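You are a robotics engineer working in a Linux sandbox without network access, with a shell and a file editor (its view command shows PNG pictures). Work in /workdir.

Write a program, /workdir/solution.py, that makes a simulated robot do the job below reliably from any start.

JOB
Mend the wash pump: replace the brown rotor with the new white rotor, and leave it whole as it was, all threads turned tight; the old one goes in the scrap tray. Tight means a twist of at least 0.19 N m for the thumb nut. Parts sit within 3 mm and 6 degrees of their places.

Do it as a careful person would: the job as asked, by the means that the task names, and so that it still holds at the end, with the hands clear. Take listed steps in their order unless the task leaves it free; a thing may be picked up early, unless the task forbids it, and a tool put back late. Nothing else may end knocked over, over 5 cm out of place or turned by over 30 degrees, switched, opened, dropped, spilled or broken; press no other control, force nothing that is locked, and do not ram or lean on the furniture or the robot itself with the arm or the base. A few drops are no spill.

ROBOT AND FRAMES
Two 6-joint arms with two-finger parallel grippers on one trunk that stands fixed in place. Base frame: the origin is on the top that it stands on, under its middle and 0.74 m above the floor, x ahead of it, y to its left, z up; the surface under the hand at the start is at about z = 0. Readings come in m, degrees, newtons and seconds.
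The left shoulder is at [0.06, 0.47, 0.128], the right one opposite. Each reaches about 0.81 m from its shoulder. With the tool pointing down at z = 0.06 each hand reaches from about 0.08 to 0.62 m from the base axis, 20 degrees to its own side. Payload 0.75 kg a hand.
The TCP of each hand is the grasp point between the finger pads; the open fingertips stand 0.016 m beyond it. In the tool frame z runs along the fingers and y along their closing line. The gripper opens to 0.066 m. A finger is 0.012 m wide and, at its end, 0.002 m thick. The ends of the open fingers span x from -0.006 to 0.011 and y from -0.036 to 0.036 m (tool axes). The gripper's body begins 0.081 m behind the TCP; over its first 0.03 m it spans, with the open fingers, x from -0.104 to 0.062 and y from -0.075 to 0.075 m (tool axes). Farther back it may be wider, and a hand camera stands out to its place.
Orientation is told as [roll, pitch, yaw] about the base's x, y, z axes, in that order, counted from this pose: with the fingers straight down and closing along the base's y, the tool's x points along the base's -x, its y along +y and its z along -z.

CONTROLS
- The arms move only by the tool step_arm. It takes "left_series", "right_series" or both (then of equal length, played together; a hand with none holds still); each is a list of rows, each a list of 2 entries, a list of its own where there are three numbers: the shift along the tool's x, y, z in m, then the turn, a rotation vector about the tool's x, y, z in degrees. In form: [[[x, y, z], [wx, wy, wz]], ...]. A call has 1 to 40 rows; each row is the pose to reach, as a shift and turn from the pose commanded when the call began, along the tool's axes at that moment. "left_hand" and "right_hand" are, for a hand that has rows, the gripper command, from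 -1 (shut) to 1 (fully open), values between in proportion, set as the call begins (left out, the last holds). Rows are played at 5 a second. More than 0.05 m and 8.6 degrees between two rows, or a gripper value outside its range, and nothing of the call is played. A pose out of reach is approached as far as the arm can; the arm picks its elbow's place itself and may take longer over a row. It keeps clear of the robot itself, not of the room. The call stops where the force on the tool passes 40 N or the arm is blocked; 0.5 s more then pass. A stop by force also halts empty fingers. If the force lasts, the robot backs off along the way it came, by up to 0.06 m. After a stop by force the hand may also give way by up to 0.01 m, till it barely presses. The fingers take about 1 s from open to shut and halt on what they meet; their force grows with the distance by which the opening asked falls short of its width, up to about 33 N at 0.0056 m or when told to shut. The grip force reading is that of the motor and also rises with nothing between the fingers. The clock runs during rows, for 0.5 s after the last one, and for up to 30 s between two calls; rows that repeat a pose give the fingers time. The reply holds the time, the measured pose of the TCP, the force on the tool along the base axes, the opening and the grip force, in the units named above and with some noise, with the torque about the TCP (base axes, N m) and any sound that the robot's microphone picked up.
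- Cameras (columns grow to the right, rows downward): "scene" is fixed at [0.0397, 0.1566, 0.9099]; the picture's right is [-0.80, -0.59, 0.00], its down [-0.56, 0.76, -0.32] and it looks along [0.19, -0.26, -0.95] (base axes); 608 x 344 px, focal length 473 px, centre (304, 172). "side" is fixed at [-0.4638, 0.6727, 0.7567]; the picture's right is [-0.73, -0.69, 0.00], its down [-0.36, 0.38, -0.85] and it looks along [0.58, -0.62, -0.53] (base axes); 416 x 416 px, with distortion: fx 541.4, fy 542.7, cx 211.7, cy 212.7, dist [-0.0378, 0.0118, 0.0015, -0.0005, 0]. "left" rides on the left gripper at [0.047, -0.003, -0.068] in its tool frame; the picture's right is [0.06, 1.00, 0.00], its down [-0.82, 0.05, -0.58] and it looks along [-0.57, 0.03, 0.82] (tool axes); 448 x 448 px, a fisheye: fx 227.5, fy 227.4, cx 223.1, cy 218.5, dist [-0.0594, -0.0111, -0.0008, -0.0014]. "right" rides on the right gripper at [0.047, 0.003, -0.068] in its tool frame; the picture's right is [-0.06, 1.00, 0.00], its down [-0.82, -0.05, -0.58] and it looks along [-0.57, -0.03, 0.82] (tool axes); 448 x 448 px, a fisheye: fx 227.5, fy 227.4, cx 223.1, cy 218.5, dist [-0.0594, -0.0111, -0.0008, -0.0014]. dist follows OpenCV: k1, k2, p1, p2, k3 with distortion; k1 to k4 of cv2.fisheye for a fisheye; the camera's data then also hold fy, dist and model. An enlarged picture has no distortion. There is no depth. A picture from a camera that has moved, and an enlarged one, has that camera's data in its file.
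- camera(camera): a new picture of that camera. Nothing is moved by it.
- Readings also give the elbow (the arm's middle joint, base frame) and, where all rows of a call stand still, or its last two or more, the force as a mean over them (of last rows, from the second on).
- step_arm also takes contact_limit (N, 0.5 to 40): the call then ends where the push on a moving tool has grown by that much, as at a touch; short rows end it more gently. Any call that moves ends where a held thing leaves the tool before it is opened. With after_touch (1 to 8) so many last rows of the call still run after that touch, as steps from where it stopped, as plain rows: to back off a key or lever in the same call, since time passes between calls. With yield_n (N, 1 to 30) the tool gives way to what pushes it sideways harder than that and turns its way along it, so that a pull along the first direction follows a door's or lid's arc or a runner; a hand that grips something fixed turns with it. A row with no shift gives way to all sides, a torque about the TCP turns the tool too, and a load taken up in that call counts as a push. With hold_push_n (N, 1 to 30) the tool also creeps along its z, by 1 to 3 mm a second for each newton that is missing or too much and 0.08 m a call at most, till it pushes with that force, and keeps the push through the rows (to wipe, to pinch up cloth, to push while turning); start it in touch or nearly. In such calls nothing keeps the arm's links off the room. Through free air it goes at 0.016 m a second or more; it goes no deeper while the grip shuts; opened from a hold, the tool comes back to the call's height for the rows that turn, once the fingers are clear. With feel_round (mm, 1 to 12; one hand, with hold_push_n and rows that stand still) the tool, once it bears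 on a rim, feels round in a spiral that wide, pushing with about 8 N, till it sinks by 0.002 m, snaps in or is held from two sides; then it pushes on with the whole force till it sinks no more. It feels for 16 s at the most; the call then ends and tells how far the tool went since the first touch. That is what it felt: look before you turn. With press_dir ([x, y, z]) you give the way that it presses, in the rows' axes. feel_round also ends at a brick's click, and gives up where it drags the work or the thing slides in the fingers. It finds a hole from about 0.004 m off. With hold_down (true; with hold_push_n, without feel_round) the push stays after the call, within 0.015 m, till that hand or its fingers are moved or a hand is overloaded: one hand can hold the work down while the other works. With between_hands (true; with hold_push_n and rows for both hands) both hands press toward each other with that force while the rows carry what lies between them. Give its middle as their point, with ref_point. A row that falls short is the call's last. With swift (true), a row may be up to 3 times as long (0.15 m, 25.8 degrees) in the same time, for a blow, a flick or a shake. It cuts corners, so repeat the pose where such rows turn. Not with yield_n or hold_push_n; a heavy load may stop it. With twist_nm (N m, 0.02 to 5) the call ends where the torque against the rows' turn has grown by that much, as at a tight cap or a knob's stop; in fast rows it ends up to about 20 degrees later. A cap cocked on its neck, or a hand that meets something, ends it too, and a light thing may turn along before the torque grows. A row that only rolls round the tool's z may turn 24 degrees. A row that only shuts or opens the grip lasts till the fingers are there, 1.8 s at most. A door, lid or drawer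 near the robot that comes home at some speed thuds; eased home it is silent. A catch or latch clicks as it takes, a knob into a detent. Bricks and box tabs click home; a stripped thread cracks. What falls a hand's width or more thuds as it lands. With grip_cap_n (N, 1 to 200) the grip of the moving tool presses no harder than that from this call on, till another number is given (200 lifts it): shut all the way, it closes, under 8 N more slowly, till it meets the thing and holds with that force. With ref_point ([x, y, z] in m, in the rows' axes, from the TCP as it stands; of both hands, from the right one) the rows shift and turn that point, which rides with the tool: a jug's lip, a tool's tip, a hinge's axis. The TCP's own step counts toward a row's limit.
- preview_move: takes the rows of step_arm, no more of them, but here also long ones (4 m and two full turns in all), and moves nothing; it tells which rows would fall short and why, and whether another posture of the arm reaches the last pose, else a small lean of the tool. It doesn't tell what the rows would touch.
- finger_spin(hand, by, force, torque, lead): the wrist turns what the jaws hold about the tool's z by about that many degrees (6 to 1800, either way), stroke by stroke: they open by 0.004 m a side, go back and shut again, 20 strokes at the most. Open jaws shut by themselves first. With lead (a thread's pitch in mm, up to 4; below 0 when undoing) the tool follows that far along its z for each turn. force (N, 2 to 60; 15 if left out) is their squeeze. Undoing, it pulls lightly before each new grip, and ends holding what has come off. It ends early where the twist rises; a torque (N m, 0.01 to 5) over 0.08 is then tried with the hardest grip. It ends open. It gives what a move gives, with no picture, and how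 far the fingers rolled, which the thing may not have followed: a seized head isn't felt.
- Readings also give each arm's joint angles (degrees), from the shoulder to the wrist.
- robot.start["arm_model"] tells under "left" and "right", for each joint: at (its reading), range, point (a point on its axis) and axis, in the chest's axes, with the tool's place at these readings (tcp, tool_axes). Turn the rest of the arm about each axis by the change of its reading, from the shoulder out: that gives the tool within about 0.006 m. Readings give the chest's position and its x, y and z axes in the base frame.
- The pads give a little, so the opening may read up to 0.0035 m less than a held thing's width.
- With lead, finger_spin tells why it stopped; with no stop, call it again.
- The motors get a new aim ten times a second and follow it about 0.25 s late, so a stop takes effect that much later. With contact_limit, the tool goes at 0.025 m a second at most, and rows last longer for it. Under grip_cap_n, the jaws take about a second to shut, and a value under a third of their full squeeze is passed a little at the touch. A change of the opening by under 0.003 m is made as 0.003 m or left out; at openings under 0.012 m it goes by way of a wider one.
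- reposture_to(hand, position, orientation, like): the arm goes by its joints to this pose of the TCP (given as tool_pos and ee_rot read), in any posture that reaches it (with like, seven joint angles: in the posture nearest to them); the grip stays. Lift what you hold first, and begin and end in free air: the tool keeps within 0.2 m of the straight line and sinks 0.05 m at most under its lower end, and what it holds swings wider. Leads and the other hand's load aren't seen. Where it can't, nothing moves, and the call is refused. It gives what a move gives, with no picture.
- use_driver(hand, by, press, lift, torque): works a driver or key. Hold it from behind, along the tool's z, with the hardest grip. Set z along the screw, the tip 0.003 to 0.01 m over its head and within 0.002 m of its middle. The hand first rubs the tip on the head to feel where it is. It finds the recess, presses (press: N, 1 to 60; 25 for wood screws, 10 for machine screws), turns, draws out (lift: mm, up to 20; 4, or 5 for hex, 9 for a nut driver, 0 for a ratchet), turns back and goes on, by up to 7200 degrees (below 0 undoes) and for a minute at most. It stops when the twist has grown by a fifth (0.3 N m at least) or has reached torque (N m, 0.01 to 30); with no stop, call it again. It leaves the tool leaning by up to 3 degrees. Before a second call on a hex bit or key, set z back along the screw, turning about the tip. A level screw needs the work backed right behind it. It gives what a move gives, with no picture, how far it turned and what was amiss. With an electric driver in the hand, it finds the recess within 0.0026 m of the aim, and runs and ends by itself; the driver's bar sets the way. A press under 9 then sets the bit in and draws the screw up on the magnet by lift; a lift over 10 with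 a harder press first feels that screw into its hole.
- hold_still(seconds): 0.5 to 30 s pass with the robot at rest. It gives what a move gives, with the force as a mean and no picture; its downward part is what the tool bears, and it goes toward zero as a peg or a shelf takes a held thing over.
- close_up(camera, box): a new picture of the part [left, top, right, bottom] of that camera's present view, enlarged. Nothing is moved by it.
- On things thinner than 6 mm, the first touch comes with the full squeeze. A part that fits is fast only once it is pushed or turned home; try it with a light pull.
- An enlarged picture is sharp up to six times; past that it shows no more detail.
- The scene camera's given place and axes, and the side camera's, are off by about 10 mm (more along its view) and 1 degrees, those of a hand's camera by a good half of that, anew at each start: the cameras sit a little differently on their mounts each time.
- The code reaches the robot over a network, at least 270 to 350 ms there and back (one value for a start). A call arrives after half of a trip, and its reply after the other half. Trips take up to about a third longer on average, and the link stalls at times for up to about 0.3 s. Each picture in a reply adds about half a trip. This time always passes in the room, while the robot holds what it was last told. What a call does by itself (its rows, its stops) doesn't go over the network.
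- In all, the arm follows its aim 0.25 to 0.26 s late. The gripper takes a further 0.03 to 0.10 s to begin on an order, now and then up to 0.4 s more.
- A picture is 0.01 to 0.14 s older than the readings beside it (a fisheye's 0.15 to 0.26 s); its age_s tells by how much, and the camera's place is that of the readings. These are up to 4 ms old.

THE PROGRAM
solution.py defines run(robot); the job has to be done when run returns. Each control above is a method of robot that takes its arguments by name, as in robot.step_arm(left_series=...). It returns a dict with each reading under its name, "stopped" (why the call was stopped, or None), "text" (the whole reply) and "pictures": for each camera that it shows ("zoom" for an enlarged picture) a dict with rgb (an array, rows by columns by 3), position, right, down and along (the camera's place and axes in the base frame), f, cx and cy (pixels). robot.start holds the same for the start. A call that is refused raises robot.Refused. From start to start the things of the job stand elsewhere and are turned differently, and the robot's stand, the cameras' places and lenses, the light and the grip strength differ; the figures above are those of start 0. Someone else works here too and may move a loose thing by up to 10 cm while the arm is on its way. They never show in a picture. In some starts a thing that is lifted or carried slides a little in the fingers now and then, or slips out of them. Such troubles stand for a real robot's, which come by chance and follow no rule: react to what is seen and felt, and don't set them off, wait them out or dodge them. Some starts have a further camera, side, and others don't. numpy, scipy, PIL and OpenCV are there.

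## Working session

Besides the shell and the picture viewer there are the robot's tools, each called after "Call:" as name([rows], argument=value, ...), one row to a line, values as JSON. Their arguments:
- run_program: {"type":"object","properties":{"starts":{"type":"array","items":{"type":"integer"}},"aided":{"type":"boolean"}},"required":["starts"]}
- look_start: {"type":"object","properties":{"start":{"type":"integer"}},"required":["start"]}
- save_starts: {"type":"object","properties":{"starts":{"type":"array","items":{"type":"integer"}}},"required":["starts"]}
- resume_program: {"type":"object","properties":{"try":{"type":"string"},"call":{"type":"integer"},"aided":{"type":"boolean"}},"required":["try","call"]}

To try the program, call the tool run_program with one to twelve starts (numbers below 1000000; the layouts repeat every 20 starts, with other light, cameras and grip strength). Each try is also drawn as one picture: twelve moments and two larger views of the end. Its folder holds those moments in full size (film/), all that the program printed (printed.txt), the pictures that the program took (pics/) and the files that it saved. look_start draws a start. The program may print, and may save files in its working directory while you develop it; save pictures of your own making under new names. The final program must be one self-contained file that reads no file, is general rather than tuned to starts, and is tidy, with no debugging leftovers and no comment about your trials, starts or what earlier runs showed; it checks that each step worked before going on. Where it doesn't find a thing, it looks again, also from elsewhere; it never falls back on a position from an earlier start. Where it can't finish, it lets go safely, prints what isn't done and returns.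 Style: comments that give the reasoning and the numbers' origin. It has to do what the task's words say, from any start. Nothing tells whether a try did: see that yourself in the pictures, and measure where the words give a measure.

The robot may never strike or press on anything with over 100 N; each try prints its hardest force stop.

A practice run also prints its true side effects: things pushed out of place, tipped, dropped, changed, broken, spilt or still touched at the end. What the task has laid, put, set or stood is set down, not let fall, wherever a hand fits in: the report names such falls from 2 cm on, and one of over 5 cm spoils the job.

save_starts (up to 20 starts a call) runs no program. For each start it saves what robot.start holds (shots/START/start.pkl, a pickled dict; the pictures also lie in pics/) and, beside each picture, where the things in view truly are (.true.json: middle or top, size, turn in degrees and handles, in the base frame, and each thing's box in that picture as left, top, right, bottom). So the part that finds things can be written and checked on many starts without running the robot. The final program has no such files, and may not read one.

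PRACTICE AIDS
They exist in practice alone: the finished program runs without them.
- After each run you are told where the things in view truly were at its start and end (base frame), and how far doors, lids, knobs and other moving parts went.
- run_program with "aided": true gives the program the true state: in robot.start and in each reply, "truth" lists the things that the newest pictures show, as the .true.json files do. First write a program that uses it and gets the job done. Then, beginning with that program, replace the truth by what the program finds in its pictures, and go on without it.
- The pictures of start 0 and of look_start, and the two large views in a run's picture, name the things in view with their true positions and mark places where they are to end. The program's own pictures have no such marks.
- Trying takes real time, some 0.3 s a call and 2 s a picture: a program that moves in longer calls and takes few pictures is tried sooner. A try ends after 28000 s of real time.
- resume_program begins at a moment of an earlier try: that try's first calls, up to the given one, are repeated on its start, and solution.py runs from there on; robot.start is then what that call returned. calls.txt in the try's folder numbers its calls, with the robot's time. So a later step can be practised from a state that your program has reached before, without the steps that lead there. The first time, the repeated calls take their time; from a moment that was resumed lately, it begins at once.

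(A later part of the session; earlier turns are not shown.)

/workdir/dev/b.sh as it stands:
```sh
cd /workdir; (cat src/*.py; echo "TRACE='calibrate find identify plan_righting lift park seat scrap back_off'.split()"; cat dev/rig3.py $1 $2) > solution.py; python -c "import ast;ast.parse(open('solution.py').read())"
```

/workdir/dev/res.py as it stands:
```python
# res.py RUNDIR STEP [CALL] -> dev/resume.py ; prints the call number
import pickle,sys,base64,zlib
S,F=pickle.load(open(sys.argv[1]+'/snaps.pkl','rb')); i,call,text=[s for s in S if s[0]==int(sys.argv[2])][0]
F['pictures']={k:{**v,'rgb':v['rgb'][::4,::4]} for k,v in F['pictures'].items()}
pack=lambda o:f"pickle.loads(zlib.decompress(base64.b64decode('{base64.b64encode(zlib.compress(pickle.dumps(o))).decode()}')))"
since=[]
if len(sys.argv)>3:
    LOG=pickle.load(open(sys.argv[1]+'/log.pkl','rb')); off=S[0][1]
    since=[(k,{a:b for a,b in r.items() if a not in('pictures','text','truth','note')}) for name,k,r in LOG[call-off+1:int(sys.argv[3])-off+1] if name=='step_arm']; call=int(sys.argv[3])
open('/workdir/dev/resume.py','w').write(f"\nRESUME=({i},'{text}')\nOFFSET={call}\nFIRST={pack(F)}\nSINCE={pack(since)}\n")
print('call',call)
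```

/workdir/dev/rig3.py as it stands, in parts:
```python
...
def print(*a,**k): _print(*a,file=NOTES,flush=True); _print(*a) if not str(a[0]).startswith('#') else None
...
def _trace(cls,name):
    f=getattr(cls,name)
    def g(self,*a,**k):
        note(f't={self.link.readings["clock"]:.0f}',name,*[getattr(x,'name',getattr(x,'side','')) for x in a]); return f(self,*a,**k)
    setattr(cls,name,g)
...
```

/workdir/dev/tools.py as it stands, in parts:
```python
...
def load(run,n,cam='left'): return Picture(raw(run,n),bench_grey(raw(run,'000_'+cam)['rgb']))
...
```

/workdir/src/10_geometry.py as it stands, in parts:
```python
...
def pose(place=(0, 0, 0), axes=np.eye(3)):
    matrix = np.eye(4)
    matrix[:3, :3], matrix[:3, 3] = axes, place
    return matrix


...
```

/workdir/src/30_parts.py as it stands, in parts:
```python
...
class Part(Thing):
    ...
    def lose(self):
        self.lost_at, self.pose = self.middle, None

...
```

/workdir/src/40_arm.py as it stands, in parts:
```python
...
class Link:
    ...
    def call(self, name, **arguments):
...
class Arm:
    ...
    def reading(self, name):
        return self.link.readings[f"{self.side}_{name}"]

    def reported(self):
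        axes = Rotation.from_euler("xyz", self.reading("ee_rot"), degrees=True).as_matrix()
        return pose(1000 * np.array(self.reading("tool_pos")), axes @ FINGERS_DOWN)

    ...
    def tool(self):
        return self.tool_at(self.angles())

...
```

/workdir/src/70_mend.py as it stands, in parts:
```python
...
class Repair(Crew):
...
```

View /workdir/runs/030_start105/film.png

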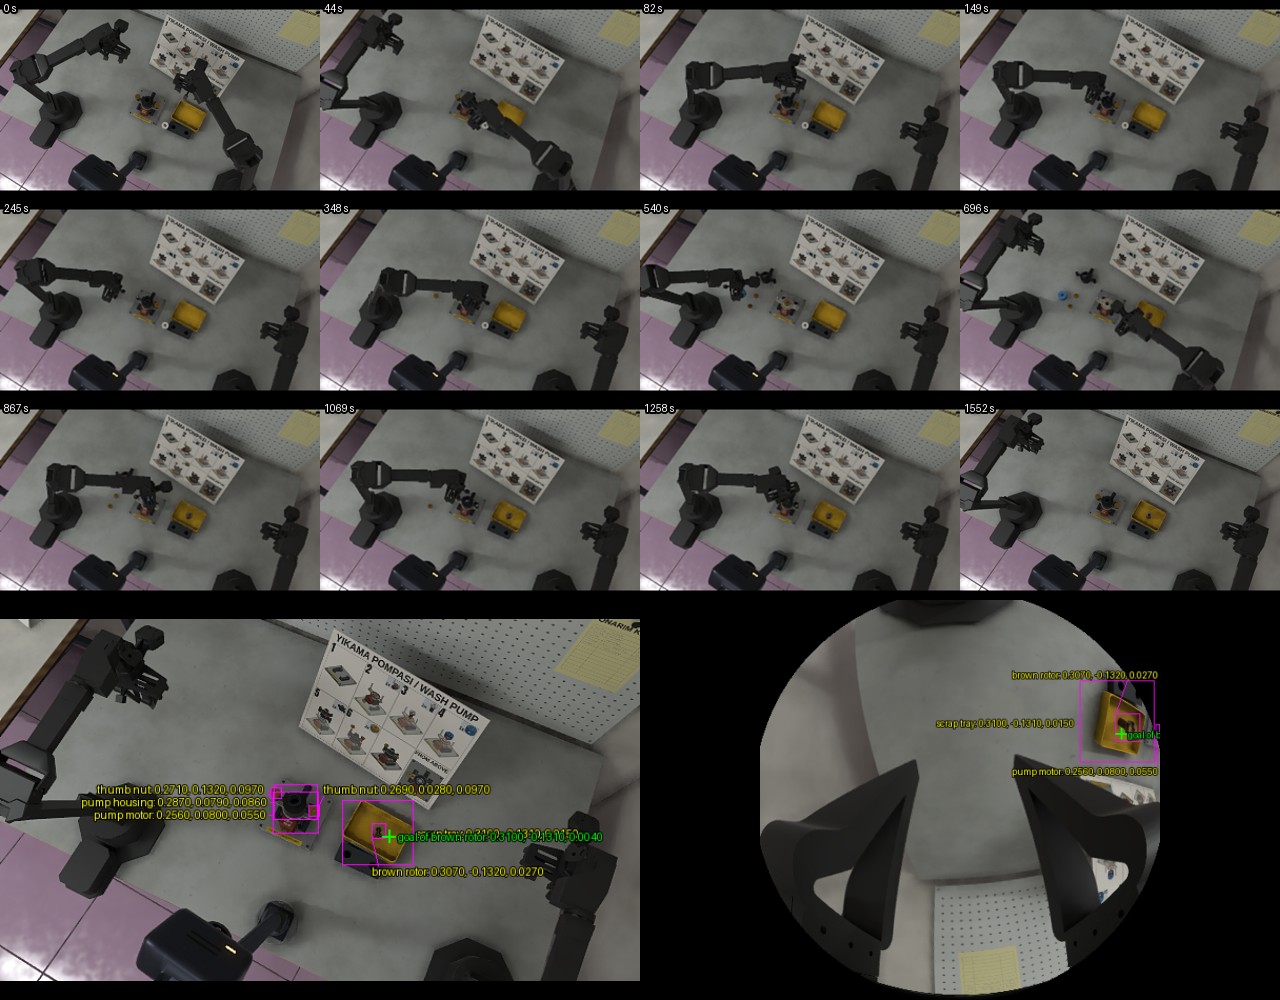

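```bash
cd /workdir && cat dev/rig3.py; echo ------; cat runs/027_start105/printed.txt; sed -n '150,200p' runs/027_start105/calls.txt | cut -c1-160; echo; cat runs/023_start211/printed.txt; python - <<'E'
import pickle
S,F=pickle.load(open('/workdir/runs/023_start211/snaps.pkl','rb'))
print([(s[0],s[1]) for s in S])
S,F=pickle.load(open('/workdir/runs/030_start105/snaps.pkl','rb'))
print([(s[0],s[1]) for s in S])
E
```

```text
# ---- development rig ----
import pickle,time,traceback
np.set_printoptions(precision=2,suppress=True,linewidth=200)
LOG=[]; FITS=[]
_call=Link.call
def _logged(self,name,**k):
    if not LOG: LOG.append(('start',{},self.robot.start))
    t=time.time(); r=_call(self,name,**k); LOG.append((name,k,dict(r,real=time.time()-t)))
    if r.get('stopped'): note('STOP',name,r['stopped'])
    for l in r['text'].split('\n'):
        if 'sound' in l or 'heard' in l: note('SOUND',l)
    return r
Link.call=_logged
import sys
NOTES=open('notes.txt','w')
_print=print
def print(*a,**k): _print(*a,file=NOTES,flush=True); _print(*a) if not str(a[0]).startswith('#') else None
def note(*a): print(f'#{len(LOG)-1}',*[np.round(x,2) if isinstance(x,(float,np.floating)) else x for x in a])
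_picture=Arm.picture
def _pic(self,points=None):
    p=_picture(self,points); p.n=len(LOG)-1; LOG[-1][2]['note']=dict(camera=p.pose,mount=self.mount(),width=self.width,side=self.side,grey=self.grey,fits=[]); return p
Arm.picture=_pic
_ne=nearest_edges; LASTE=[None]
def nearest_edges(picture,rows,*a):
    r=_ne(picture,rows,*a); LASTE[0]=(rows,r[1]&(np.abs(r[0])<1.5)); return r
_Fi=Fit.__init__
def _Fi2(self,*a):
    _Fi(self,*a)
    if self.share>0: self.rows,self.matched=LASTE[0]
Fit.__init__=_Fi2
def _after(name,g):
    f=getattr(Repair,name)
    def h(self,*a,**k):
        r=f(self,*a,**k); g(self,r,*a,**k); return r
    setattr(Repair,name,h)
_after('judge',lambda s,r,arm,pic,part,gs:note('judge',part.name,*[f"| {a.pose[:3,3].round()} t{tilt_of(a.pose):.0f} y{yaw_of(a.pose):.0f} {a.share:.2f} c{a.colour:.2f} {a.worth:.0f}" for a in (r if len(r)<5 else sorted(r,key=lambda f:-f.worth)[:3])]))
_after('stroke',lambda s,r,arm,nut,way,pace,**k:note('stroke',way,pace,bool(r),nut.pose[2,3],carry(inverse(arm.tool),nut.middle),arm.reading('torque')[2]))
_after('tighten',lambda s,r,arm,nut:note('tighten',r,nut.twist,arm.width,carry(inverse(arm.tool),nut.middle)))
_after('seated',lambda s,r,part:note('check',part.name,r,six_of(inverse(s.seat_of(part))@part.pose)))
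_after('feel',lambda s,r,arm:note('feel',arm.held.name,r,f'lean {arm.held.lean:.0f}',gap(arm.held.pose,s.seat_of(arm.held))[:3]))
_after('neighbour',lambda s,r,*a:note('neighbour',r.name))
_fit=Crew.fit
def _f(self,arm,picture,thing,guess,*a,**k):
    f=_fit(self,arm,picture,thing,guess,*a,**k)
    if hasattr(f,'rows'): LOG[picture.n][2]['note']['fits'].append(dict(name=thing.name,view=f.view,rows=f.rows,matched=f.matched,share=f.share,pose=f.pose,guess=guess,plate=self.plate.pose,held=arm.held is thing))
    return f
Crew.fit=_f
def _trace(cls,name):
    f=getattr(cls,name)
    def g(self,*a,**k):
        note(f't={self.link.readings["clock"]:.0f}',name,*[getattr(x,'name',getattr(x,'side','')) for x in a]); return f(self,*a,**k)
    setattr(cls,name,g)
for _n in TRACE: _trace(Repair,_n)
_init=Repair.__init__
def _i(self,robot): _init(self,robot); JOB.append(self)
JOB=[]; Repair.__init__=_i
_persist=Repair.persist
def _p2(self,attempt,troubled=False):
    def a():
        try: return attempt()
        except Trouble: raise
        except Exception: note('EXC',traceback.format_exc()); raise
    return _persist(self,a,troubled)
Repair.persist=_p2
_run=run
def run(robot):
    t=time.time()
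    try: _run(robot)
    finally:
        print('real',round(time.time()-t),'cpu',round(time.process_time()))
        b=JOB[0].bench; LOG[0][2]['bench']=dict(bare=b.bare,clutter=b.clutter,heights=b.heights)
        pickle.dump(LOG,open('log.pkl','wb'))

# snapshots
import io,zlib,base64
class _P(pickle.Pickler):
    def persistent_id(s,o):
        if isinstance(o,type) and globals().get(o.__name__) is o and o.__name__!='partial' and o.__module__==Link.__module__: return o.__name__
        if isinstance(o,Link): return 'link'
        if isinstance(o,np.ndarray) and o.shape==(448,448,3) or isinstance(o,np.ndarray) and o.shape==(448,448,4): return 'none'
def _snap(job):
    b=io.BytesIO(); _P(b).dump(job.__dict__); return base64.b64encode(zlib.compress(b.getvalue())).decode()
def _restore(job,text):
    class U(pickle.Unpickler):
        def persistent_load(s,i): return job.link if i=='link' else None if i=='none' else globals()[i]
    job.__dict__.update(U(io.BytesIO(zlib.decompress(base64.b64decode(text)))).load())
SNAPS=[]; RESUME=None; STOP=None; OFFSET=0
_steps=Repair.steps
def _st(self):
    first=0
    if RESUME:
        first=RESUME[0]; _restore(self,RESUME[1]); now=self.link.readings
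        for k,r in SINCE:
            self.link.readings=r; arm=self.left if 'left_series' in k else self.right; row=k[arm.side+'_series'][-1]
            arm.aim=arm.reported() if r['stopped'] else arm.aim@nudge(np.r_[1000*np.array(row[0]),row[1]])
        self.link.readings=now
        if 'experiment' in globals(): return [('experiment',lambda:experiment(self) or True)]
    def wrap(i,name,f):
        def g():
            if not SNAPS or SNAPS[-1][0]!=i: SNAPS.append((i,OFFSET+max(0,len(LOG)-1),_snap(self))); note(f't={self.link.readings["clock"]:.0f} STEP {i}',name)
            return f()
        return g
    return [(name,wrap(i,name,f)) for i,(name,f) in enumerate(_steps(self))][first:STOP]
Repair.steps=_st
_run2=run
def run(robot):
    if RESUME:
        st=dict(robot.start if 'left_tool_pos' in robot.start else robot.hold_still(seconds=0.5)); st.update(FIRST); 
        class R:
            start=st; Refused=robot.Refused
            def __getattr__(s,n): return getattr(robot,n)
        r=R()
    try: _run2(r if RESUME else robot)
    finally: pickle.dump((SNAPS,{k:LOG[0][2][k] for k in ('pictures','arm_model','chest position')}),open('snaps.pkl','wb'))

def true(name,near=None):
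    for _,_,r in LOG[::-1]:
        t=r.get('truth')
        if t:
            T=[x for x in (t['things'] if isinstance(t,dict) else t) if name in x['name'] and 'centre' in x]
            if near is not None: T=[x for x in T if abs(1000*x['centre'][1]-near)<30]
            if T: return f"{np.rint(1000*np.array(T[0]['centre'])).astype(int)} y{T[0]['yaw']:.0f} t{T[0]['tilt']}"
------
the second thumb nut has slipped out of the fingers; trying again
there is no room to take the second thumb nut; trying again
the second thumb nut is nowhere to be seen; trying again
the second thumb nut is nowhere to be seen; trying again
Stopped, since the second thumb nut is nowhere to be seen. Not done: take off the second thumb nut, take off the housing, take off the diffuser ring, put the brown rotor in the scrap tray, put in the white rotor, put in the diffuser ring, put in the housing, screw on the first thumb nut, screw on the second thumb nut, check that the first thumb nut is still tight, take the hands away.
150 412.6 s step_arm
151 414.9 s step_arm
152 415.3 s close_up
153 418.4 s step_arm
154 421.0 s step_arm
155 423.7 s step_arm
156 426.1 s step_arm
157 431.3 s step_arm
158 432.4 s step_arm
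159 432.8 s camera
160 434.7 s camera
161 440.0 s step_arm
162 440.3 s camera
163 441.1 s close_up
164 450.1 s step_arm
165 450.4 s close_up
166 453.5 s step_arm
167 453.9 s camera
168 454.6 s close_up
169 464.3 s step_arm
170 464.6 s close_up
171 470.8 s step_arm
172 472.2 s step_arm
173 478.2 s step_arm
174 479.5 s step_arm
175 480.0 s camera
176 480.8 s close_up
177 488.9 s step_arm
178 490.2 s step_arm
179 490.5 s camera
180 496.9 s step_arm
181 498.2 s step_arm
182 498.6 s camera
183 499.4 s close_up
184 506.0 s step_arm
185 506.4 s camera
186 507.2 s close_up
187 513.1 s step_arm
188 513.5 s camera
189 514.2 s close_up
190 518.7 s close_up
191 523.4 s step_arm
192 523.7 s camera
193 529.2 s step_arm
194 529.6 s camera
195 530.4 s close_up
196 537.1 s step_arm
197 537.4 s close_up
198 542.4 s step_arm
199 542.7 s close_up
200 543.4 s camera

injected slip second thumb nutcarry; trying again
there is no room to take the second thumb nut; trying again
there is no room to take the second thumb nut; trying again
Stopped, since there is no room to take the second thumb nut. Not done: take off the second thumb nut, take off the housing, take off the diffuser ring, put the brown rotor in the scrap tray, put in the white rotor, put in the diffuser ring, put in the housing, screw on the first thumb nut, screw on the second thumb nut, check that the first thumb nut is tight, take the hands away.
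real 1070 cpu 118
[(0, 0), (1, 3), (2, 28), (3, 32), (4, 35), (5, 94)]
[(0, 0), (1, 3), (2, 28), (3, 29), (4, 50), (5, 108), (6, 164), (7, 193), (8, 221), (9, 261), (10, 299), (11, 340), (12, 373), (13, 433), (14, 513), (15, 534)]
```

```bash
cd /workdir && cut -c1-200 runs/023_start211/notes.txt | tail -60; diff <(cut -c1-100 runs/027_start105/calls.txt | head -170) <(cut -c1-100 runs/030_start105/calls.txt | head -170) | head -40
```

```text
#54 stroke 1 10 False 90.78 [-1.29 -0.2  11.71] -0.08
#57 stroke 1 10 False 91.89 [-1.07  0.11 11.49] -0.1
#60 stroke 1 23 False 92.44 [-1.44  0.26 11.93] -0.07
#63 stroke 1 23 False 93.29 [-1.13 -0.19 11.78] -0.1
#66 stroke 1 23 False 94.39 [-1.36 -0.17 11.88] -0.11
#69 stroke 1 23 False 95.1 [-1.17 -0.12 11.77] -0.09
#72 stroke 1 23 False 95.79 [-0.28  0.02 11.65] -0.08
#75 stroke 1 23 False 95.58 [-1.04  0.03 12.28] -0.06
#78 stroke 1 23 False 95.8 [-0.19 -0.22 12.12] -0.03
#79 PLAN {('diffuser ring', 1): np.str_('carry'), ('diffuser ring', 0): np.str_('top'), ('second thumb nut', 1): np.str_('carry')}
#79 t=207 lift left first thumb nut
#82 t=211 park left
#89 t=230 find first thumb nut
#94 t=240 STEP 5 take off the second thumb nut
#94 t=240 find second thumb nut
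#110 stroke 1 10 False 90.06 [-0.32 -0.34 12.31] -0.1
#113 stroke 1 10 False 91.38 [-0.66  0.19 11.9 ] -0.11
#116 stroke 1 23 False 92.19 [-1.26 -0.08 12.32] -0.07
#119 stroke 1 23 False 92.74 [-1.72 -0.01 12.57] -0.09
#122 stroke 1 23 False 93.81 [-0.97 -0.   12.69] -0.11
#125 stroke 1 23 False 94.82 [-0.89 -0.06 12.58] -0.11
#128 stroke 1 23 False 95.4 [-0.37 -0.13 12.86] -0.08
#131 stroke 1 23 False 95.98 [-0.9  -0.32 12.9 ] -0.03
#134 stroke 1 23 False 95.91 [-0.41 -0.11 13.37] -0.08
#135 t=372 lift left second thumb nut
#141 SOUND heard: thud
#143 INJECT second thumb nut carry [250.63 123.45 170.79] 0.0
injected slip second thumb nutcarry; trying again
#143 t=387 back_off left
#144 t=389 find second thumb nut
#144 t=389 identify left second thumb nut  
#153 t=406 identify left second thumb nut 
#158 identify second thumb nut [192.07 154.09  32.19] | t95 y19 z33 0.72/0.33 c0.52/0.28 -89 | t64 y-88 z23 0.41/0.35 c0.43/0.27 -125
#158 t=424 identify left second thumb nut 
#163 identify second thumb nut [190.22 112.8   22.48] | t107 y86 z25 0.58/0.62 c0.51/0.38 -32 | t67 y61 z23 0.57/0.54 c0.41/0.29 -70
#163 t=436 identify left second thumb nut 
#171 t=464 identify left second thumb nut 
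#176 identify second thumb nut [189.08 196.71  26.07] | t72 y124 z24 0.54/0.55 c0.43/0.17 -90 | t103 y86 z23 0.45/0.61 c0.51/0.38 -51
#176 t=482 identify left second thumb nut 
#182 t=503 calibrate right
#199 t=535 identify right second thumb nut 
#203 t=543 identify right second thumb nut 
#206 t=553 identify right second thumb nut 
#213 identify second thumb nut [  94.07 -332.82   10.97] | t87 y78 z11 1.00/0.70 c0.83/0.79 65 | t85 y-94 z11 0.55/0.34 c0.57/0.34 -58
#217 t=584 plan_righting right second thumb nut
there is no room to take the second thumb nut; trying again
#217 t=584 back_off right
#218 t=593 find second thumb nut
#221 t=597 identify right second thumb nut 
#226 identify second thumb nut [  94.43 -333.48   16.65] | t86 y2 z16 0.90/0.93 c0.76/0.97 119 | t89 y-93 z19 0.47/0.41 c0.57/0.84 -47 | t180 y180 z13 0.40/0.48 c0.79/0.91 -51
#229 t=622 plan_righting right second thumb nut
there is no room to take the second thumb nut; trying again
#229 t=622 back_off right
#230 t=630 find second thumb nut
#233 t=634 identify right second thumb nut 
#238 identify second thumb nut [  94.53 -333.3    16.43] | t86 y116 z16 0.89/0.95 c0.77/0.98 121 | t87 y-94 z12 0.61/0.42 c0.59/0.88 -23
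#241 t=661 plan_righting right second thumb nut
Stopped, since there is no room to take the second thumb nut. Not done: take off the second thumb nut, take off the housing, take off the diffuser ring, put the brown rotor in the scrap tray, put in t
#241 t=661 back_off right
real 1070 cpu 118
2,170c2,170
< 2 7.9 s step_arm
< 3 8.3 s camera
< 4 13.4 s camera
< 5 15.2 s step_arm
< 6 15.5 s close_up
< 7 21.2 s step_arm
< 8 22.9 s step_arm
< 9 23.2 s camera
< 10 24.2 s close_up
< 11 26.6 s camera
< 12 30.2 s step_arm
< 13 30.6 s close_up
< 14 31.3 s camera
< 15 35.9 s step_arm
< 16 36.3 s close_up
< 17 37.0 s camera
< 18 42.5 s step_arm
< 19 42.9 s close_up
< 20 43.6 s camera
< 21 48.0 s step_arm
< 22 48.3 s camera
< 23 49.0 s close_up
< 24 56.5 s step_arm
< 25 56.8 s close_up
< 26 60.6 s step_arm
< 27 60.9 s close_up
< 28 61.5 s camera
< 29 62.5 s camera
< 30 68.2 s step_arm
< 31 69.8 s step_arm
< 32 71.1 s step_arm
< 33 71.5 s close_up
< 34 76.2 s step_arm
< 35 76.6 s camera
< 36 77.6 s close_up
< 37 78.3 s camera
< 38 81.6 s step_arm
< 39 82.0 s close_up
< 40 82.7 s camera
```

```bash
cd /workdir && python dev/res.py /workdir/runs/030_start105 5 && cat > dev/x3.py <<'E'

OFFSET=158; STOP=6
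_st0=Repair.steps
def _st1(self):
    S=_st0(self)
    def fix():
        arm=self.left
        self.link.call('reposture_to',hand='left',position=list(arm.reading('tool_pos')),orientation=list(arm.reading('ee_rot')))
        arm.aim=fix.aim
        n=self.nuts[1]; n.pose=pose(arm.tool[:3,3]); n.lose()
        return True
    fix.aim=self.left.reported()
    return [('fix',fix)]+S
Repair.steps=_st1
for _n in ('slide_clear','straddle','release'): _trace(Repair,_n)
E
sh dev/b.sh dev/resume.py dev/x3.py
```

```text
call 108
```

Call:
resume_program(try="027_start105", call=158)

```text
start 105: the program ran to its end; ended at 613 s after 75 calls; force stops 0; side effects: none; picture: runs/031_start105/film.png
truly, at the start (base frame, m): pump motor middle [0.256, 0.08, 0.055], turned -90.0 degrees; white rotor middle [0.209, -0.045, 0.023], turned -46.0 degrees; pump housing middle [0.286, 0.08, 0.086], turned -90.0 degrees; thumb nut middle [0.27, 0.132, 0.097], turned -90.0 degrees; thumb nut middle [0.27, 0.028, 0.097], turned -90.0 degrees; scrap top [0.31, -0.131, 0.004], turned -95.0 degrees; scrap tray middle [0.31, -0.131, 0.015], turned -95.0 degrees; leaflet middle [0.559, -0.042, 0.133], turned -100.0 degrees
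truly, at the end (base frame, m): pump motor middle [0.255, 0.08, 0.055], turned -90.0 degrees; white rotor middle [0.209, -0.045, 0.023], turned -46.0 degrees; pump housing middle [0.286, 0.08, 0.086], turned -90.0 degrees; thumb nut middle [0.255, 0.255, 0.007], turned 73.0 degrees; thumb nut middle [0.158, -0.403, 0.012], turned 73.0 degrees; scrap top [0.31, -0.131, 0.004], turned -95.0 degrees; scrap tray middle [0.31, -0.131, 0.015], turned -95.0 degrees
the fingers have not closed on the second thumb nut; trying again
the right arm has not got where it was sent; trying again
the right arm has not got where it was sent; trying again
Stopped, since the right arm has not got where it was sent. Not done: take off the second thumb nut.
the right arm has not got where it was sent; trying again
the right arm has not got where it was sent; trying again
real 187 cpu 48
```

```bash
cd /workdir && cut -c1-260 runs/031_start105/notes.txt; cat dev/vf.py | head -30
```

```text
#1 t=434 STEP 5 take off the second thumb nut
#1 t=434 find second thumb nut
#1 t=434 identify left second thumb nut  
#5 judge second thumb nut | [264.  63.  97.] t25 y-0 0.22 c0.00 -144 | [270.  61.  99.] t21 y0 0.18 c0.00 -150 | [263.  60.  97.] t22 y-1 0.17 c0.00 -152
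#8 t=445 identify left second thumb nut 
#11 judge second thumb nut | [204. 119.  33.] t94 y90 0.65 c0.50 -1 | [204. 119.  33.] t94 y90 0.65 c0.50 -1 | [207. 114.  24.] t116 y94 0.40 c0.40 -25
#11 judge second thumb nut | [203. 119.  37.] t94 y163 0.60 c0.47 -12 | [203. 119.  37.] t94 y17 0.59 c0.48 -13 | [203. 119.  36.] t94 y89 0.59 c0.47 -13
#13 judge second thumb nut | [200. 118.  32.] t93 y89 0.33 c0.27 -94 | [188. 114.  18.] t69 y93 0.34 c0.47 -66
#15 t=467 identify right second thumb nut 
#19 judge second thumb nut | [356. -37.   4.] t42 y-0 0.23 c1.00 -50 | [349. -43.  15.] t96 y-45 0.14 c1.00 -54 | [355. -41.  10.] t87 y-11 0.12 c1.00 -56
#19 t=475 identify right second thumb nut 
#22 judge second thumb nut | [276. -48.  10.] t90 y-175 0.00 c1.00 -0 | [280. -49.  10.] t90 y-175 0.00 c1.00 -0 | [284. -34.  10.] t90 y-175 0.00 c1.00 -0
#26 t=495 identify left second thumb nut 
#30 judge second thumb nut | [205. 111.  18.] t96 y90 0.56 c0.59 -8 | [205. 111.  20.] t107 y86 0.51 c0.54 -22 | [187. 111.  14.] t73 y94 0.43 c0.59 -30
#30 judge second thumb nut | [202. 109.  29.] t99 y31 0.73 c0.47 5 | [202. 109.  30.] t99 y11 0.71 c0.43 2 | [202. 109.  28.] t99 y146 0.68 c0.48 1
#32 judge second thumb nut | [198. 105.  30.] t114 y57 0.52 c0.35 -40 | [183. 111.  18.] t68 y93 0.47 c0.19 -76
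#34 t=519 identify right second thumb nut 
#37 judge second thumb nut | [ 344. -163.   14.] t58 y-17 0.16 c1.00 -62 | [ 342. -165.    5.] t0 y-0 0.20 c1.00 -64 | [ 339. -163.   13.] t60 y17 0.14 c1.00 -66
#37 t=524 identify right second thumb nut 
#40 judge second thumb nut | [ 256. -154.   11.] t57 y-17 0.30 c1.00 -36 | [ 244. -162.   13.] t86 y101 0.29 c0.97 -46 | [ 251. -163.   17.] t132 y-61 0.32 c1.00 -49
#40 judge second thumb nut | [ 254. -172.   10.] t66 y126 0.37 c0.92 -23 | [ 255. -170.    6.] t68 y-168 0.33 c0.97 -27 | [ 252. -170.    8.] t76 y125 0.26 c1.00 -36
#41 t=532 identify right second thumb nut 
#43 t=542 identify right second thumb nut 
#46 judge second thumb nut | [ 162. -372.   14.] t113 y70 0.86 c0.86 36 | [ 161. -372.   12.] t88 y-96 1.00 c0.80 24 | [ 163. -372.   10.] t96 y66 0.67 c0.78 10
#48 judge second thumb nut | [ 160. -373.   13.] t94 y59 0.83 c0.81 34 | [ 160. -373.   13.] t89 y-76 0.76 c0.81 30 | [ 143. -364.    3.] t93 y-107 0.57 c0.91 7 | [ 149. -365.   10.] t180 y-177 0.39 c0.93 -39
#51 t=559 plan_righting right second thumb nut
#51 t=559 straddle right second thumb nut  
the fingers have not closed on the second thumb nut; trying again
#66 t=591 back_off right
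#68 t=596 find second thumb nut
the right arm has not got where it was sent; trying again
#70 t=602 back_off right
#70 t=602 find second thumb nut
the right arm has not got where it was sent; trying again
#71 t=605 back_off right
#71 t=605 find second thumb nut
Stopped, since the right arm has not got where it was sent. Not done: take off the second thumb nut.
#72 t=607 back_off right
the right arm has not got where it was sent; trying again
#73 t=610 back_off right
the right arm has not got where it was sent; trying again
#74 t=612 back_off right
real 187 cpu 48
# vf.py RUNDIR COLS SIZE n...  : pictures with their fits
exec(open('/workdir/dev/tools.py').read())
from types import SimpleNamespace as NS
LOG=getlog(sys.argv[1]); cols=int(sys.argv[2]); size=int(sys.argv[3]); I=[]
for n in sys.argv[4:]:
    n=int(n); note=LOG[n][2].get('note')
    p=logpic(LOG,n,note['side'] if note else 'scene'); fits=[NS(**f) for f in note['fits']] if note else []
    fits=sorted(fits,key=lambda f:-f.share)[:1]
    I.append(draw(p,fits,k=size/max(p.size),tag=f'{n} '+' '.join(f'{f.name[:12]} {f.share:.2f}' for f in fits)))
sheet(I,cols)
```

View /workdir/runs/031_start105/film.png

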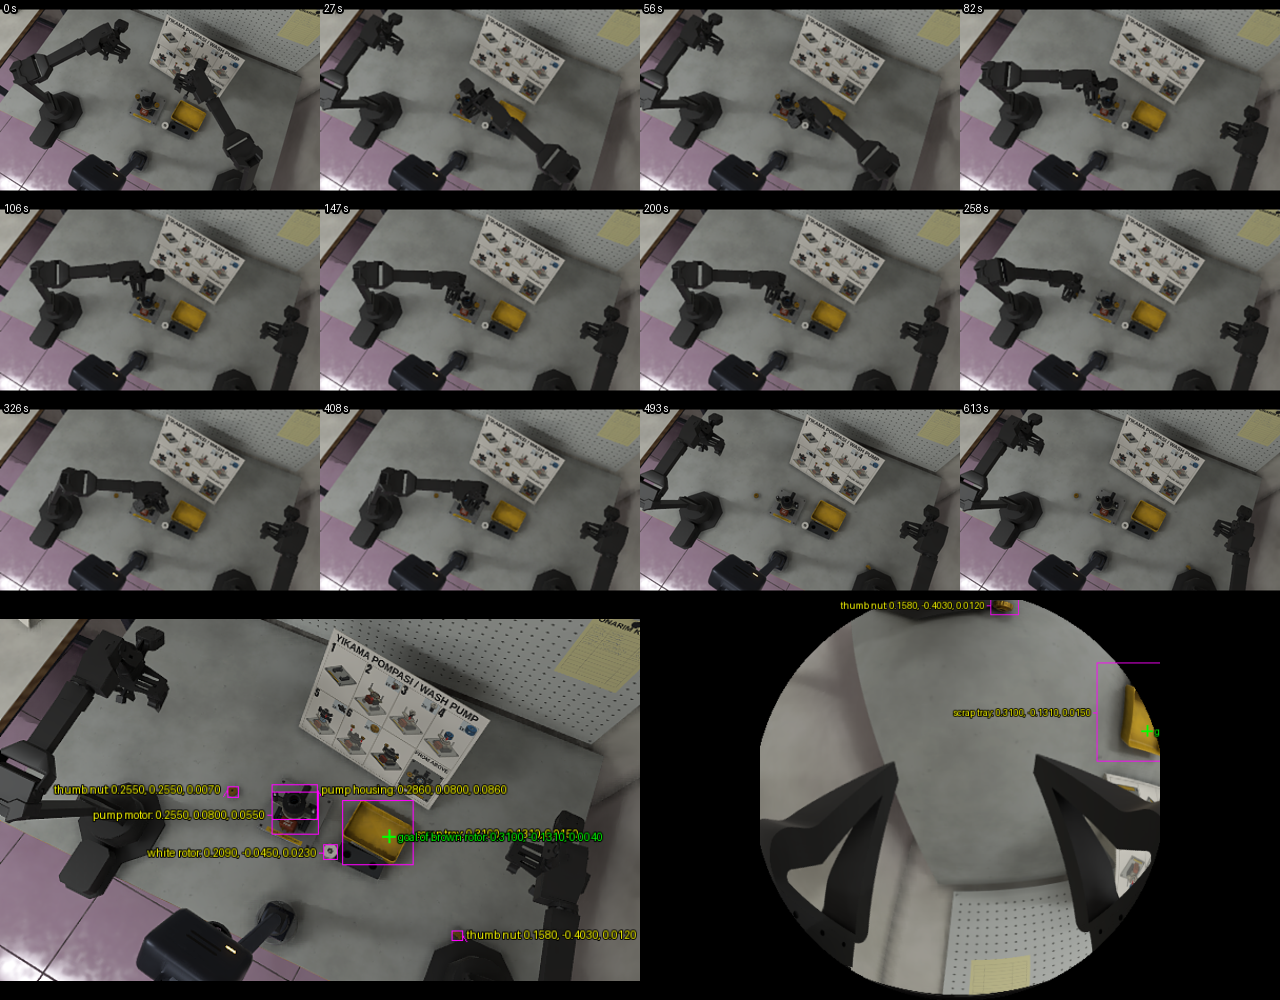

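```bash
cd /workdir && python - <<'E'
import pickle,numpy as np
L=pickle.load(open('runs/031_start105/log.pkl','rb'))
for i in range(49,72):
    n,k,r=L[i]
    if 'right_tool_pos' in r:
        t=[l for l in r['text'].split('\n') if not l.startswith(('left','right','chest','clock'))]
        print(i,n,len(k.get('right_series',[])),np.round(k['right_series'][-1][0],3) if 'right_series' in k else '',r['right_tool_pos'],r['right_ee_rot'],r['right_width'],r['right_contact_force'],r['right_joint angles'],' | '.join(t)[:260])
    else: print(i,n)
E
OMP_NUM_THREADS=1 python dev/vf.py /workdir/runs/031_start105 3 420 46 48 50 55 56 57 2>&1 | tail -3
```

```text
49 step_arm 14 [-0.029 -0.01  -0.005] [0.1651, -0.4052, 0.1068] [-0.1, 2.4, 33.4] 0.0659 [-1.0, -2.1, -1.3] [32.0, -41.9, 0.0, 148.3, -0.2, 76.0, -1.4] 
50 close_up
51 camera
52 step_arm 6 [0. 0. 0.] [0.1662, -0.4037, 0.1075] [-0.3, 2.2, 32.6] 0.0253 [1.0, -1.6, -0.4] [32.4, -41.7, 0.0, 148.1, -0.3, 75.8, -0.2] 
53 step_arm 12 [-0.015  0.016  0.049] [0.172, -0.3806, 0.0606] [-2.5, 31.2, 73.0] 0.0253 [0.0, 0.7, 1.8] [55.0, -9.0, 0.0, 141.4, -12.0, 77.1, -13.0] 
54 step_arm 23 [ 0. -0.  0.] [0.1705, -0.3809, 0.0601] [-2.6, 31.6, 73.3] 0.0253 [-0.3, 2.0, 0.5] [55.4, -8.9, 0.0, 141.6, -12.0, 77.2, -12.8] 
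55 step_arm 23 [ 0.001 -0.001  0.002] [0.1704, -0.3839, 0.0599] [-2.7, 31.8, 73.2] 0.0253 [0.8, 3.1, -0.9] [55.2, -9.2, 0.0, 142.1, -12.3, 77.2, -12.9] 
56 close_up
57 step_arm 11 [-0.001 -0.001  0.038] [0.1709, -0.3841, 0.0574] [-2.7, 31.8, 73.3] 0.0253 [-0.7, 1.7, 2.3] [55.1, -8.7, 0.0, 142.3, -12.4, 76.6, -12.8] 
58 step_arm 3 [ 0.    -0.     0.035] [0.1709, -0.3843, 0.0573] [-2.7, 31.8, 73.3] 0.0253 [-0.5, 1.0, 2.1] [55.1, -8.7, 0.0, 142.3, -12.4, 76.6, -12.8] 
59 step_arm 23 [ 0.    -0.     0.035] [0.1707, -0.3852, 0.0516] [-2.4, 32.6, 73.5] 0.0253 [2.2, 2.6, -0.7] [55.0, -7.2, 0.0, 142.6, -12.6, 75.6, -12.7] 
60 step_arm 23 [0.005 0.001 0.05 ] [0.1717, -0.384, 0.047] [-2.7, 32.2, 73.3] 0.0253 [-0.6, 1.4, 3.1] [55.0, -6.4, 0.0, 142.8, -12.7, 74.2, -12.3] 
61 step_arm 23 [0.012 0.004 0.037] [0.1712, -0.3846, 0.0428] [-2.3, 33.1, 73.3] 0.0253 [0.9, 0.8, 1.4] [55.0, -5.0, 0.0, 142.8, -12.7, 73.7, -12.1] 
62 step_arm 23 [0.013 0.004 0.031] [0.171, -0.3854, 0.0383] [-2.3, 33.2, 73.4] 0.0253 [1.0, 3.2, 0.8] [54.9, -4.2, 0.0, 143.2, -12.8, 72.7, -11.9] 
63 step_arm 23 [0.015 0.004 0.025] [0.1709, -0.3854, 0.0362] [-2.2, 33.3, 73.4] 0.0253 [1.4, 3.9, -0.2] [54.9, -3.8, 0.0, 143.4, -12.8, 72.2, -11.8] 
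64 step_arm 23 [0.017 0.005 0.022] [0.1705, -0.3858, 0.0343] [-2.2, 33.2, 73.4] 0.0253 [0.4, 2.1, 0.2] [54.9, -3.6, 0.0, 143.6, -12.8, 71.7, -11.7] 
65 step_arm 23 [0.017 0.005 0.019] [0.1705, -0.3859, 0.0332] [-2.5, 33.1, 72.9] 0.0253 [1.6, 0.7, 2.6] [54.9, -3.4, 0.0, 143.6, -12.8, 71.4, -11.3] 
66 step_arm 6 [0. 0. 0.] [0.1703, -0.3863, 0.0333] [-2.5, 33.3, 72.8] 0.0088 [-0.5, 0.9, 2.0] [54.8, -3.4, 0.0, 143.7, -12.8, 71.5, -11.2] 
67 step_arm 6 [0. 0. 0.] [0.17, -0.3871, 0.0331] [-2.5, 33.3, 72.7] 0.0358 [1.9, 2.1, 0.0] [54.8, -3.4, 0.0, 143.8, -12.8, 71.5, -11.1] 
68 step_arm 7 [ 0.019 -0.005 -0.022] [0.1738, -0.3911, 0.0581] [-3.7, 33.7, 72.0] 0.0355 [0.4, 1.6, -3.9] [54.2, -8.0, 0.0, 142.3, -13.7, 77.6, -12.2] 
69 step_arm 6 [0. 0. 0.] [0.1824, -0.393, 0.0602] [-5.3, 33.3, 71.9] 0.0642 [10.7, 0.5, -6.1] [53.4, -8.3, 0.0, 142.0, -15.6, 77.3, -12.5] 
70 step_arm 13 [ 0.006 -0.128 -0.194] [0.3135, -0.3268, 0.228] [-7.0, 1.6, 28.1] 0.0656 [-3.0, -1.6, -2.8] [34.1, -11.5, 0.0, 103.0, -6.8, 90.9, 5.9] 
71 step_arm 6 [0. 0. 0.] [0.3175, -0.3254, 0.2285] [-7.2, 1.6, 27.3] 0.0656 [4.2, 2.6, 2.4] [34.0, -10.7, 0.0, 102.1, -7.0, 91.1, 6.6] 
    p=logpic(LOG,n,note['side'] if note else 'scene'); fits=[NS(**f) for f in note['fits']] if note else []
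  File "<string>", line 28, in logpic
IndexError: list index out of range
```

```bash
cd /workdir && python - <<'E'
import pickle,numpy as np
L=pickle.load(open('runs/031_start105/log.pkl','rb'))
for i in (53,57,58,59,65,68,70):
    n,k,r=L[i]
    print(i,r['text'],'\n')
E
sed -n 20,40p dev/tools.py; ls runs/031_start105/pics | tail; cat dev/vp.py
```

```text
53 clock: 569.4
left_tool_pos: [0.3022, 0.4613, 0.2401]
left_ee_rot: [-4.5, -1.2, 0.8]
left_contact_force: [-1.3, 0.0, 0.0]
left_torque: [0.0, 0.01, 0.04]
left_width: 0.0659
left_grip_force: 0.0
left_joint angles: [-1.6, -22.9, 0.0, 110.7, 4.6, 91.2, -0.8]
left_elbow: [-0.002, 0.4681, 0.4279]
right_tool_pos: [0.172, -0.3806, 0.0606]
right_ee_rot: [-2.5, 31.2, 73.0]
right_contact_force: [0.0, 0.7, 1.8]
right_torque: [-0.07, 0.05, 0.03]
right_width: 0.0253
right_grip_force: 0.0
right_joint angles: [55.0, -9.0, 0.0, 141.4, -12.0, 77.1, -13.0]
right_elbow: [0.067, -0.4601, 0.4341]
right joints allow a turn about the tool's z of: [180.0, -160.0]
chest position: [0.0, 0.0001, 0.1279]
chest axes: [[1.0, 0.0, 0.0], [0.0, 1.0, 0.0], [0.0, 0.0, 1.0]] 

57 clock: 578.2
left_tool_pos: [0.302, 0.4612, 0.24]
left_ee_rot: [-4.5, -1.2, 0.8]
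left_contact_force: [0.0, -0.2, 0.1]
left_torque: [0.01, 0.01, 0.07]
left_width: 0.0659
left_grip_force: 0.0
left_joint angles: [-1.7, -22.9, 0.0, 110.7, 4.6, 91.2, -0.8]
left_elbow: [-0.002, 0.4681, 0.4279]
right_tool_pos: [0.1709, -0.3841, 0.0574]
right_ee_rot: [-2.7, 31.8, 73.3]
right_contact_force: [-0.7, 1.7, 2.3]
right_torque: [-0.02, 0.03, -0.09]
right_width: 0.0253
right_grip_force: 0.1
right_joint angles: [55.1, -8.7, 0.0, 142.3, -12.4, 76.6, -12.8]
right_elbow: [0.068, -0.459, 0.4338]
right hand out of reach, approached as far as the arm can: row 2 (row 2: the arm would meet the robot's body; short by 0.01 m and 0.0 degrees)
right joints allow a turn about the tool's z of: [80.0, 0.0]
chest position: [0.0, 0.0001, 0.1279]
chest axes: [[1.0, 0.0, 0.0], [0.0, 1.0, 0.0], [0.0, 0.0, 1.0]] 

58 clock: 579.3
left_tool_pos: [0.302, 0.4612, 0.24]
left_ee_rot: [-4.5, -1.2, 0.8]
left_contact_force: [-0.2, -0.2, -0.5]
left_torque: [0.02, -0.02, 0.02]
left_width: 0.0659
left_grip_force: 0.1
left_joint angles: [-1.7, -22.9, 0.0, 110.7, 4.6, 91.2, -0.8]
left_elbow: [-0.002, 0.4681, 0.4279]
right_tool_pos: [0.1709, -0.3843, 0.0573]
right_ee_rot: [-2.7, 31.8, 73.3]
right_contact_force: [-0.5, 1.0, 2.1]
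right_torque: [-0.07, 0.05, -0.07]
right_width: 0.0253
right_grip_force: 0.1
right_joint angles: [55.1, -8.7, 0.0, 142.3, -12.4, 76.6, -12.8]
right_elbow: [0.068, -0.459, 0.4338]
right hand out of reach, approached as far as the arm can: row 1 (row 1: the arm would meet the robot's body; short by 0.018 m and 0.0 degrees)
right joints allow a turn about the tool's z of: [80.0, 0.0]
chest position: [0.0, 0.0001, 0.1279]
chest axes: [[1.0, 0.0, 0.0], [0.0, 1.0, 0.0], [0.0, 0.0, 1.0]] 

59 clock: 580.6
left_tool_pos: [0.302, 0.4612, 0.24]
left_ee_rot: [-4.5, -1.2, 0.8]
left_contact_force: [-0.2, -1.3, -0.6]
left_torque: [0.01, -0.01, 0.0]
left_width: 0.0659
left_grip_force: 0.0
left_joint angles: [-1.7, -22.9, 0.0, 110.7, 4.6, 91.2, -0.8]
left_elbow: [-0.002, 0.4681, 0.4279]
right_tool_pos: [0.1707, -0.3852, 0.0516]
right_ee_rot: [-2.4, 32.6, 73.5]
right_contact_force: [2.2, 2.6, -0.7]
right_torque: [-0.03, 0.1, 0.0]
right_width: 0.0253
right_grip_force: 0.0
right_joint angles: [55.0, -7.2, 0.0, 142.6, -12.6, 75.6, -12.7]
right_elbow: [0.072, -0.453, 0.433]
right hand out of reach, approached as far as the arm can: row 2 (row 2: the arm would meet the robot's body; short by 0.013 m and 1.0 degrees)
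right joints allow a turn about the tool's z of: [80.0, 0.0]
chest position: [0.0, 0.0001, 0.1279]
chest axes: [[1.0, 0.0, 0.0], [0.0, 1.0, 0.0], [0.0, 0.0, 1.0]] 

65 clock: 588.3
left_tool_pos: [0.302, 0.4613, 0.2399]
left_ee_rot: [-4.5, -1.2, 0.8]
left_contact_force: [-0.1, -0.2, -0.2]
left_torque: [0.0, -0.02, 0.02]
left_width: 0.0659
left_grip_force: 0.0
left_joint angles: [-1.7, -22.9, 0.0, 110.7, 4.6, 91.2, -0.8]
left_elbow: [-0.002, 0.4681, 0.4279]
right_tool_pos: [0.1705, -0.3859, 0.0332]
right_ee_rot: [-2.5, 33.1, 72.9]
right_contact_force: [1.6, 0.7, 2.6]
right_torque: [-0.09, 0.08, 0.05]
right_width: 0.0253
right_grip_force: 0.0
right_joint angles: [54.9, -3.4, 0.0, 143.6, -12.8, 71.4, -11.3]
right_elbow: [0.084, -0.436, 0.431]
right hand out of reach, approached as far as the arm can: row 2 (row 2: the arm would meet the robot's body; short by 0.015 m and 1.0 degrees)
right joints allow a turn about the tool's z of: [80.0, 0.0]
chest position: [0.0, 0.0001, 0.1279]
chest axes: [[1.0, 0.0, 0.0], [0.0, 1.0, 0.0], [0.0, 0.0, 1.0]] 

68 clock: 595.5
left_tool_pos: [0.3021, 0.4613, 0.2399]
left_ee_rot: [-4.5, -1.2, 0.8]
left_contact_force: [0.4, -0.3, 0.3]
left_torque: [-0.03, -0.02, 0.02]
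left_width: 0.0659
left_grip_force: 0.1
left_joint angles: [-1.7, -22.9, 0.0, 110.7, 4.6, 91.1, -0.8]
left_elbow: [-0.002, 0.4681, 0.4279]
right_tool_pos: [0.1738, -0.3911, 0.0581]
right_ee_rot: [-3.7, 33.7, 72.0]
right_contact_force: [0.4, 1.6, -3.9]
right_torque: [0.08, -0.07, -0.04]
right_width: 0.0355
right_grip_force: 0.1
right_joint angles: [54.2, -8.0, 0.0, 142.3, -13.7, 77.6, -12.2]
right_elbow: [0.07, -0.4559, 0.433]
right joints allow a turn about the tool's z of: [90.0, 0.0]
chest position: [0.0, 0.0001, 0.1279]
chest axes: [[1.0, 0.0, 0.0], [0.0, 1.0, 0.0], [0.0, 0.0, 1.0]] 

70 clock: 602.4
left_tool_pos: [0.3021, 0.4613, 0.2399]
left_ee_rot: [-4.6, -1.2, 0.8]
left_contact_force: [0.9, -0.5, -1.1]
left_torque: [-0.03, 0.02, 0.03]
left_width: 0.0659
left_grip_force: 0.1
left_joint angles: [-1.7, -22.9, 0.0, 110.7, 4.6, 91.1, -0.8]
left_elbow: [-0.002, 0.4681, 0.4279]
right_tool_pos: [0.3135, -0.3268, 0.228]
right_ee_rot: [-7.0, 1.6, 28.1]
right_contact_force: [-3.0, -1.6, -2.8]
right_torque: [-0.03, 0.03, 0.07]
right_width: 0.0656
right_grip_force: 0.1
right_joint angles: [34.1, -11.5, 0.0, 103.0, -6.8, 90.9, 5.9]
right_elbow: [0.0588, -0.4709, 0.4341]
right joints allow a turn about the tool's z of: [160.0, -180.0]
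chest position: [0.0, 0.0001, 0.1279]
chest axes: [[1.0, 0.0, 0.0], [0.0, 1.0, 0.0], [0.0, 0.0, 1.0]] 

def sheet(I,cols=4,out='/workdir/pics/m.png'):
    H=max(i.shape[0] for i in I); W=max(i.shape[1] for i in I)
    I=[np.pad(i,((0,H-i.shape[0]),(0,W-i.shape[1]),(0,0))) for i in I]
    while len(I)%cols: I.append(I[0]*0)
    cv2.imwrite(out,np.vstack([np.hstack(I[i:i+cols]) for i in range(0,len(I),cols)]))
def six(T): return np.r_[T[:3,3],turn_vector(T)]
def getlog(run): return pickle.load(open(rundir(run)+'/log.pkl','rb'))
def logpic(LOG,n,cam='left'):
    r=LOG[n][2]['pictures']; d=r.get('zoom') or r.get(cam) or list(r.values())[0]
    return Picture(d,bench_grey(LOG[0][2]['pictures'][cam]['rgb']))
def notepic(LOG,n):
    note=LOG[n][2]['note']; p=logpic(LOG,n,note['side']); p.camera=note['camera']; p.note=note; p.n=n; return p
def rect(p,c,z,half=36,k=11):
    g=np.arange(-half*k,half*k)/k; X,Y=np.meshgrid(g,g)
    P=np.stack([c[0]-Y,c[1]-X,0*X+z],-1); u=p.pixels(carry(inverse(p.camera),P.reshape(-1,3))).reshape(X.shape+(2,))
    im=np.clip(np.sqrt(np.maximum(p.sample(p.rgb,u),0))*170,0,255).astype(np.uint8)[:,:,::-1].copy()
    for r in range(5,half+1,5):
        for a in range(0,360,90):
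            cv2.ellipse(im,(half*k,half*k),(r*k,r*k),0,a-4,a+4,(0,255,0),1)
    cv2.putText(im,f'{p.n} z{z}',(3,14),0,0.5,(0,255,255),1); return im
from scipy.optimize import least_squares
246_zoom.json
246_zoom.png
249_zoom.json
249_zoom.png
251_zoom.json
251_zoom.png
252_right.json
252_right.png
257_zoom.json
257_zoom.png
# vp.py RUN COLS SIZE n... : a try's raw pictures
import sys,glob,cv2,numpy as np
run,cols,size=sys.argv[1],int(sys.argv[2]),int(sys.argv[3]); I=[]
for n in sys.argv[4:]:
    f=glob.glob(f'{run}/pics/{int(n):03d}_*.png')[0]; im=cv2.imread(f); k=size/max(im.shape[:2]); im=cv2.resize(im,None,fx=k,fy=k)
    c=np.zeros((size,size,3),np.uint8); c[:im.shape[0],:im.shape[1]]=im[:size,:size]; cv2.putText(c,f.split('/')[-1][:-4],(4,16),0,0.55,(0,255,0),1); I.append(c)
while len(I)%cols: I.append(I[0]*0)
cv2.imwrite('/workdir/pics/m.png',np.vstack([np.hstack(I[i:i+cols]) for i in range(0,len(I),cols)]))
```

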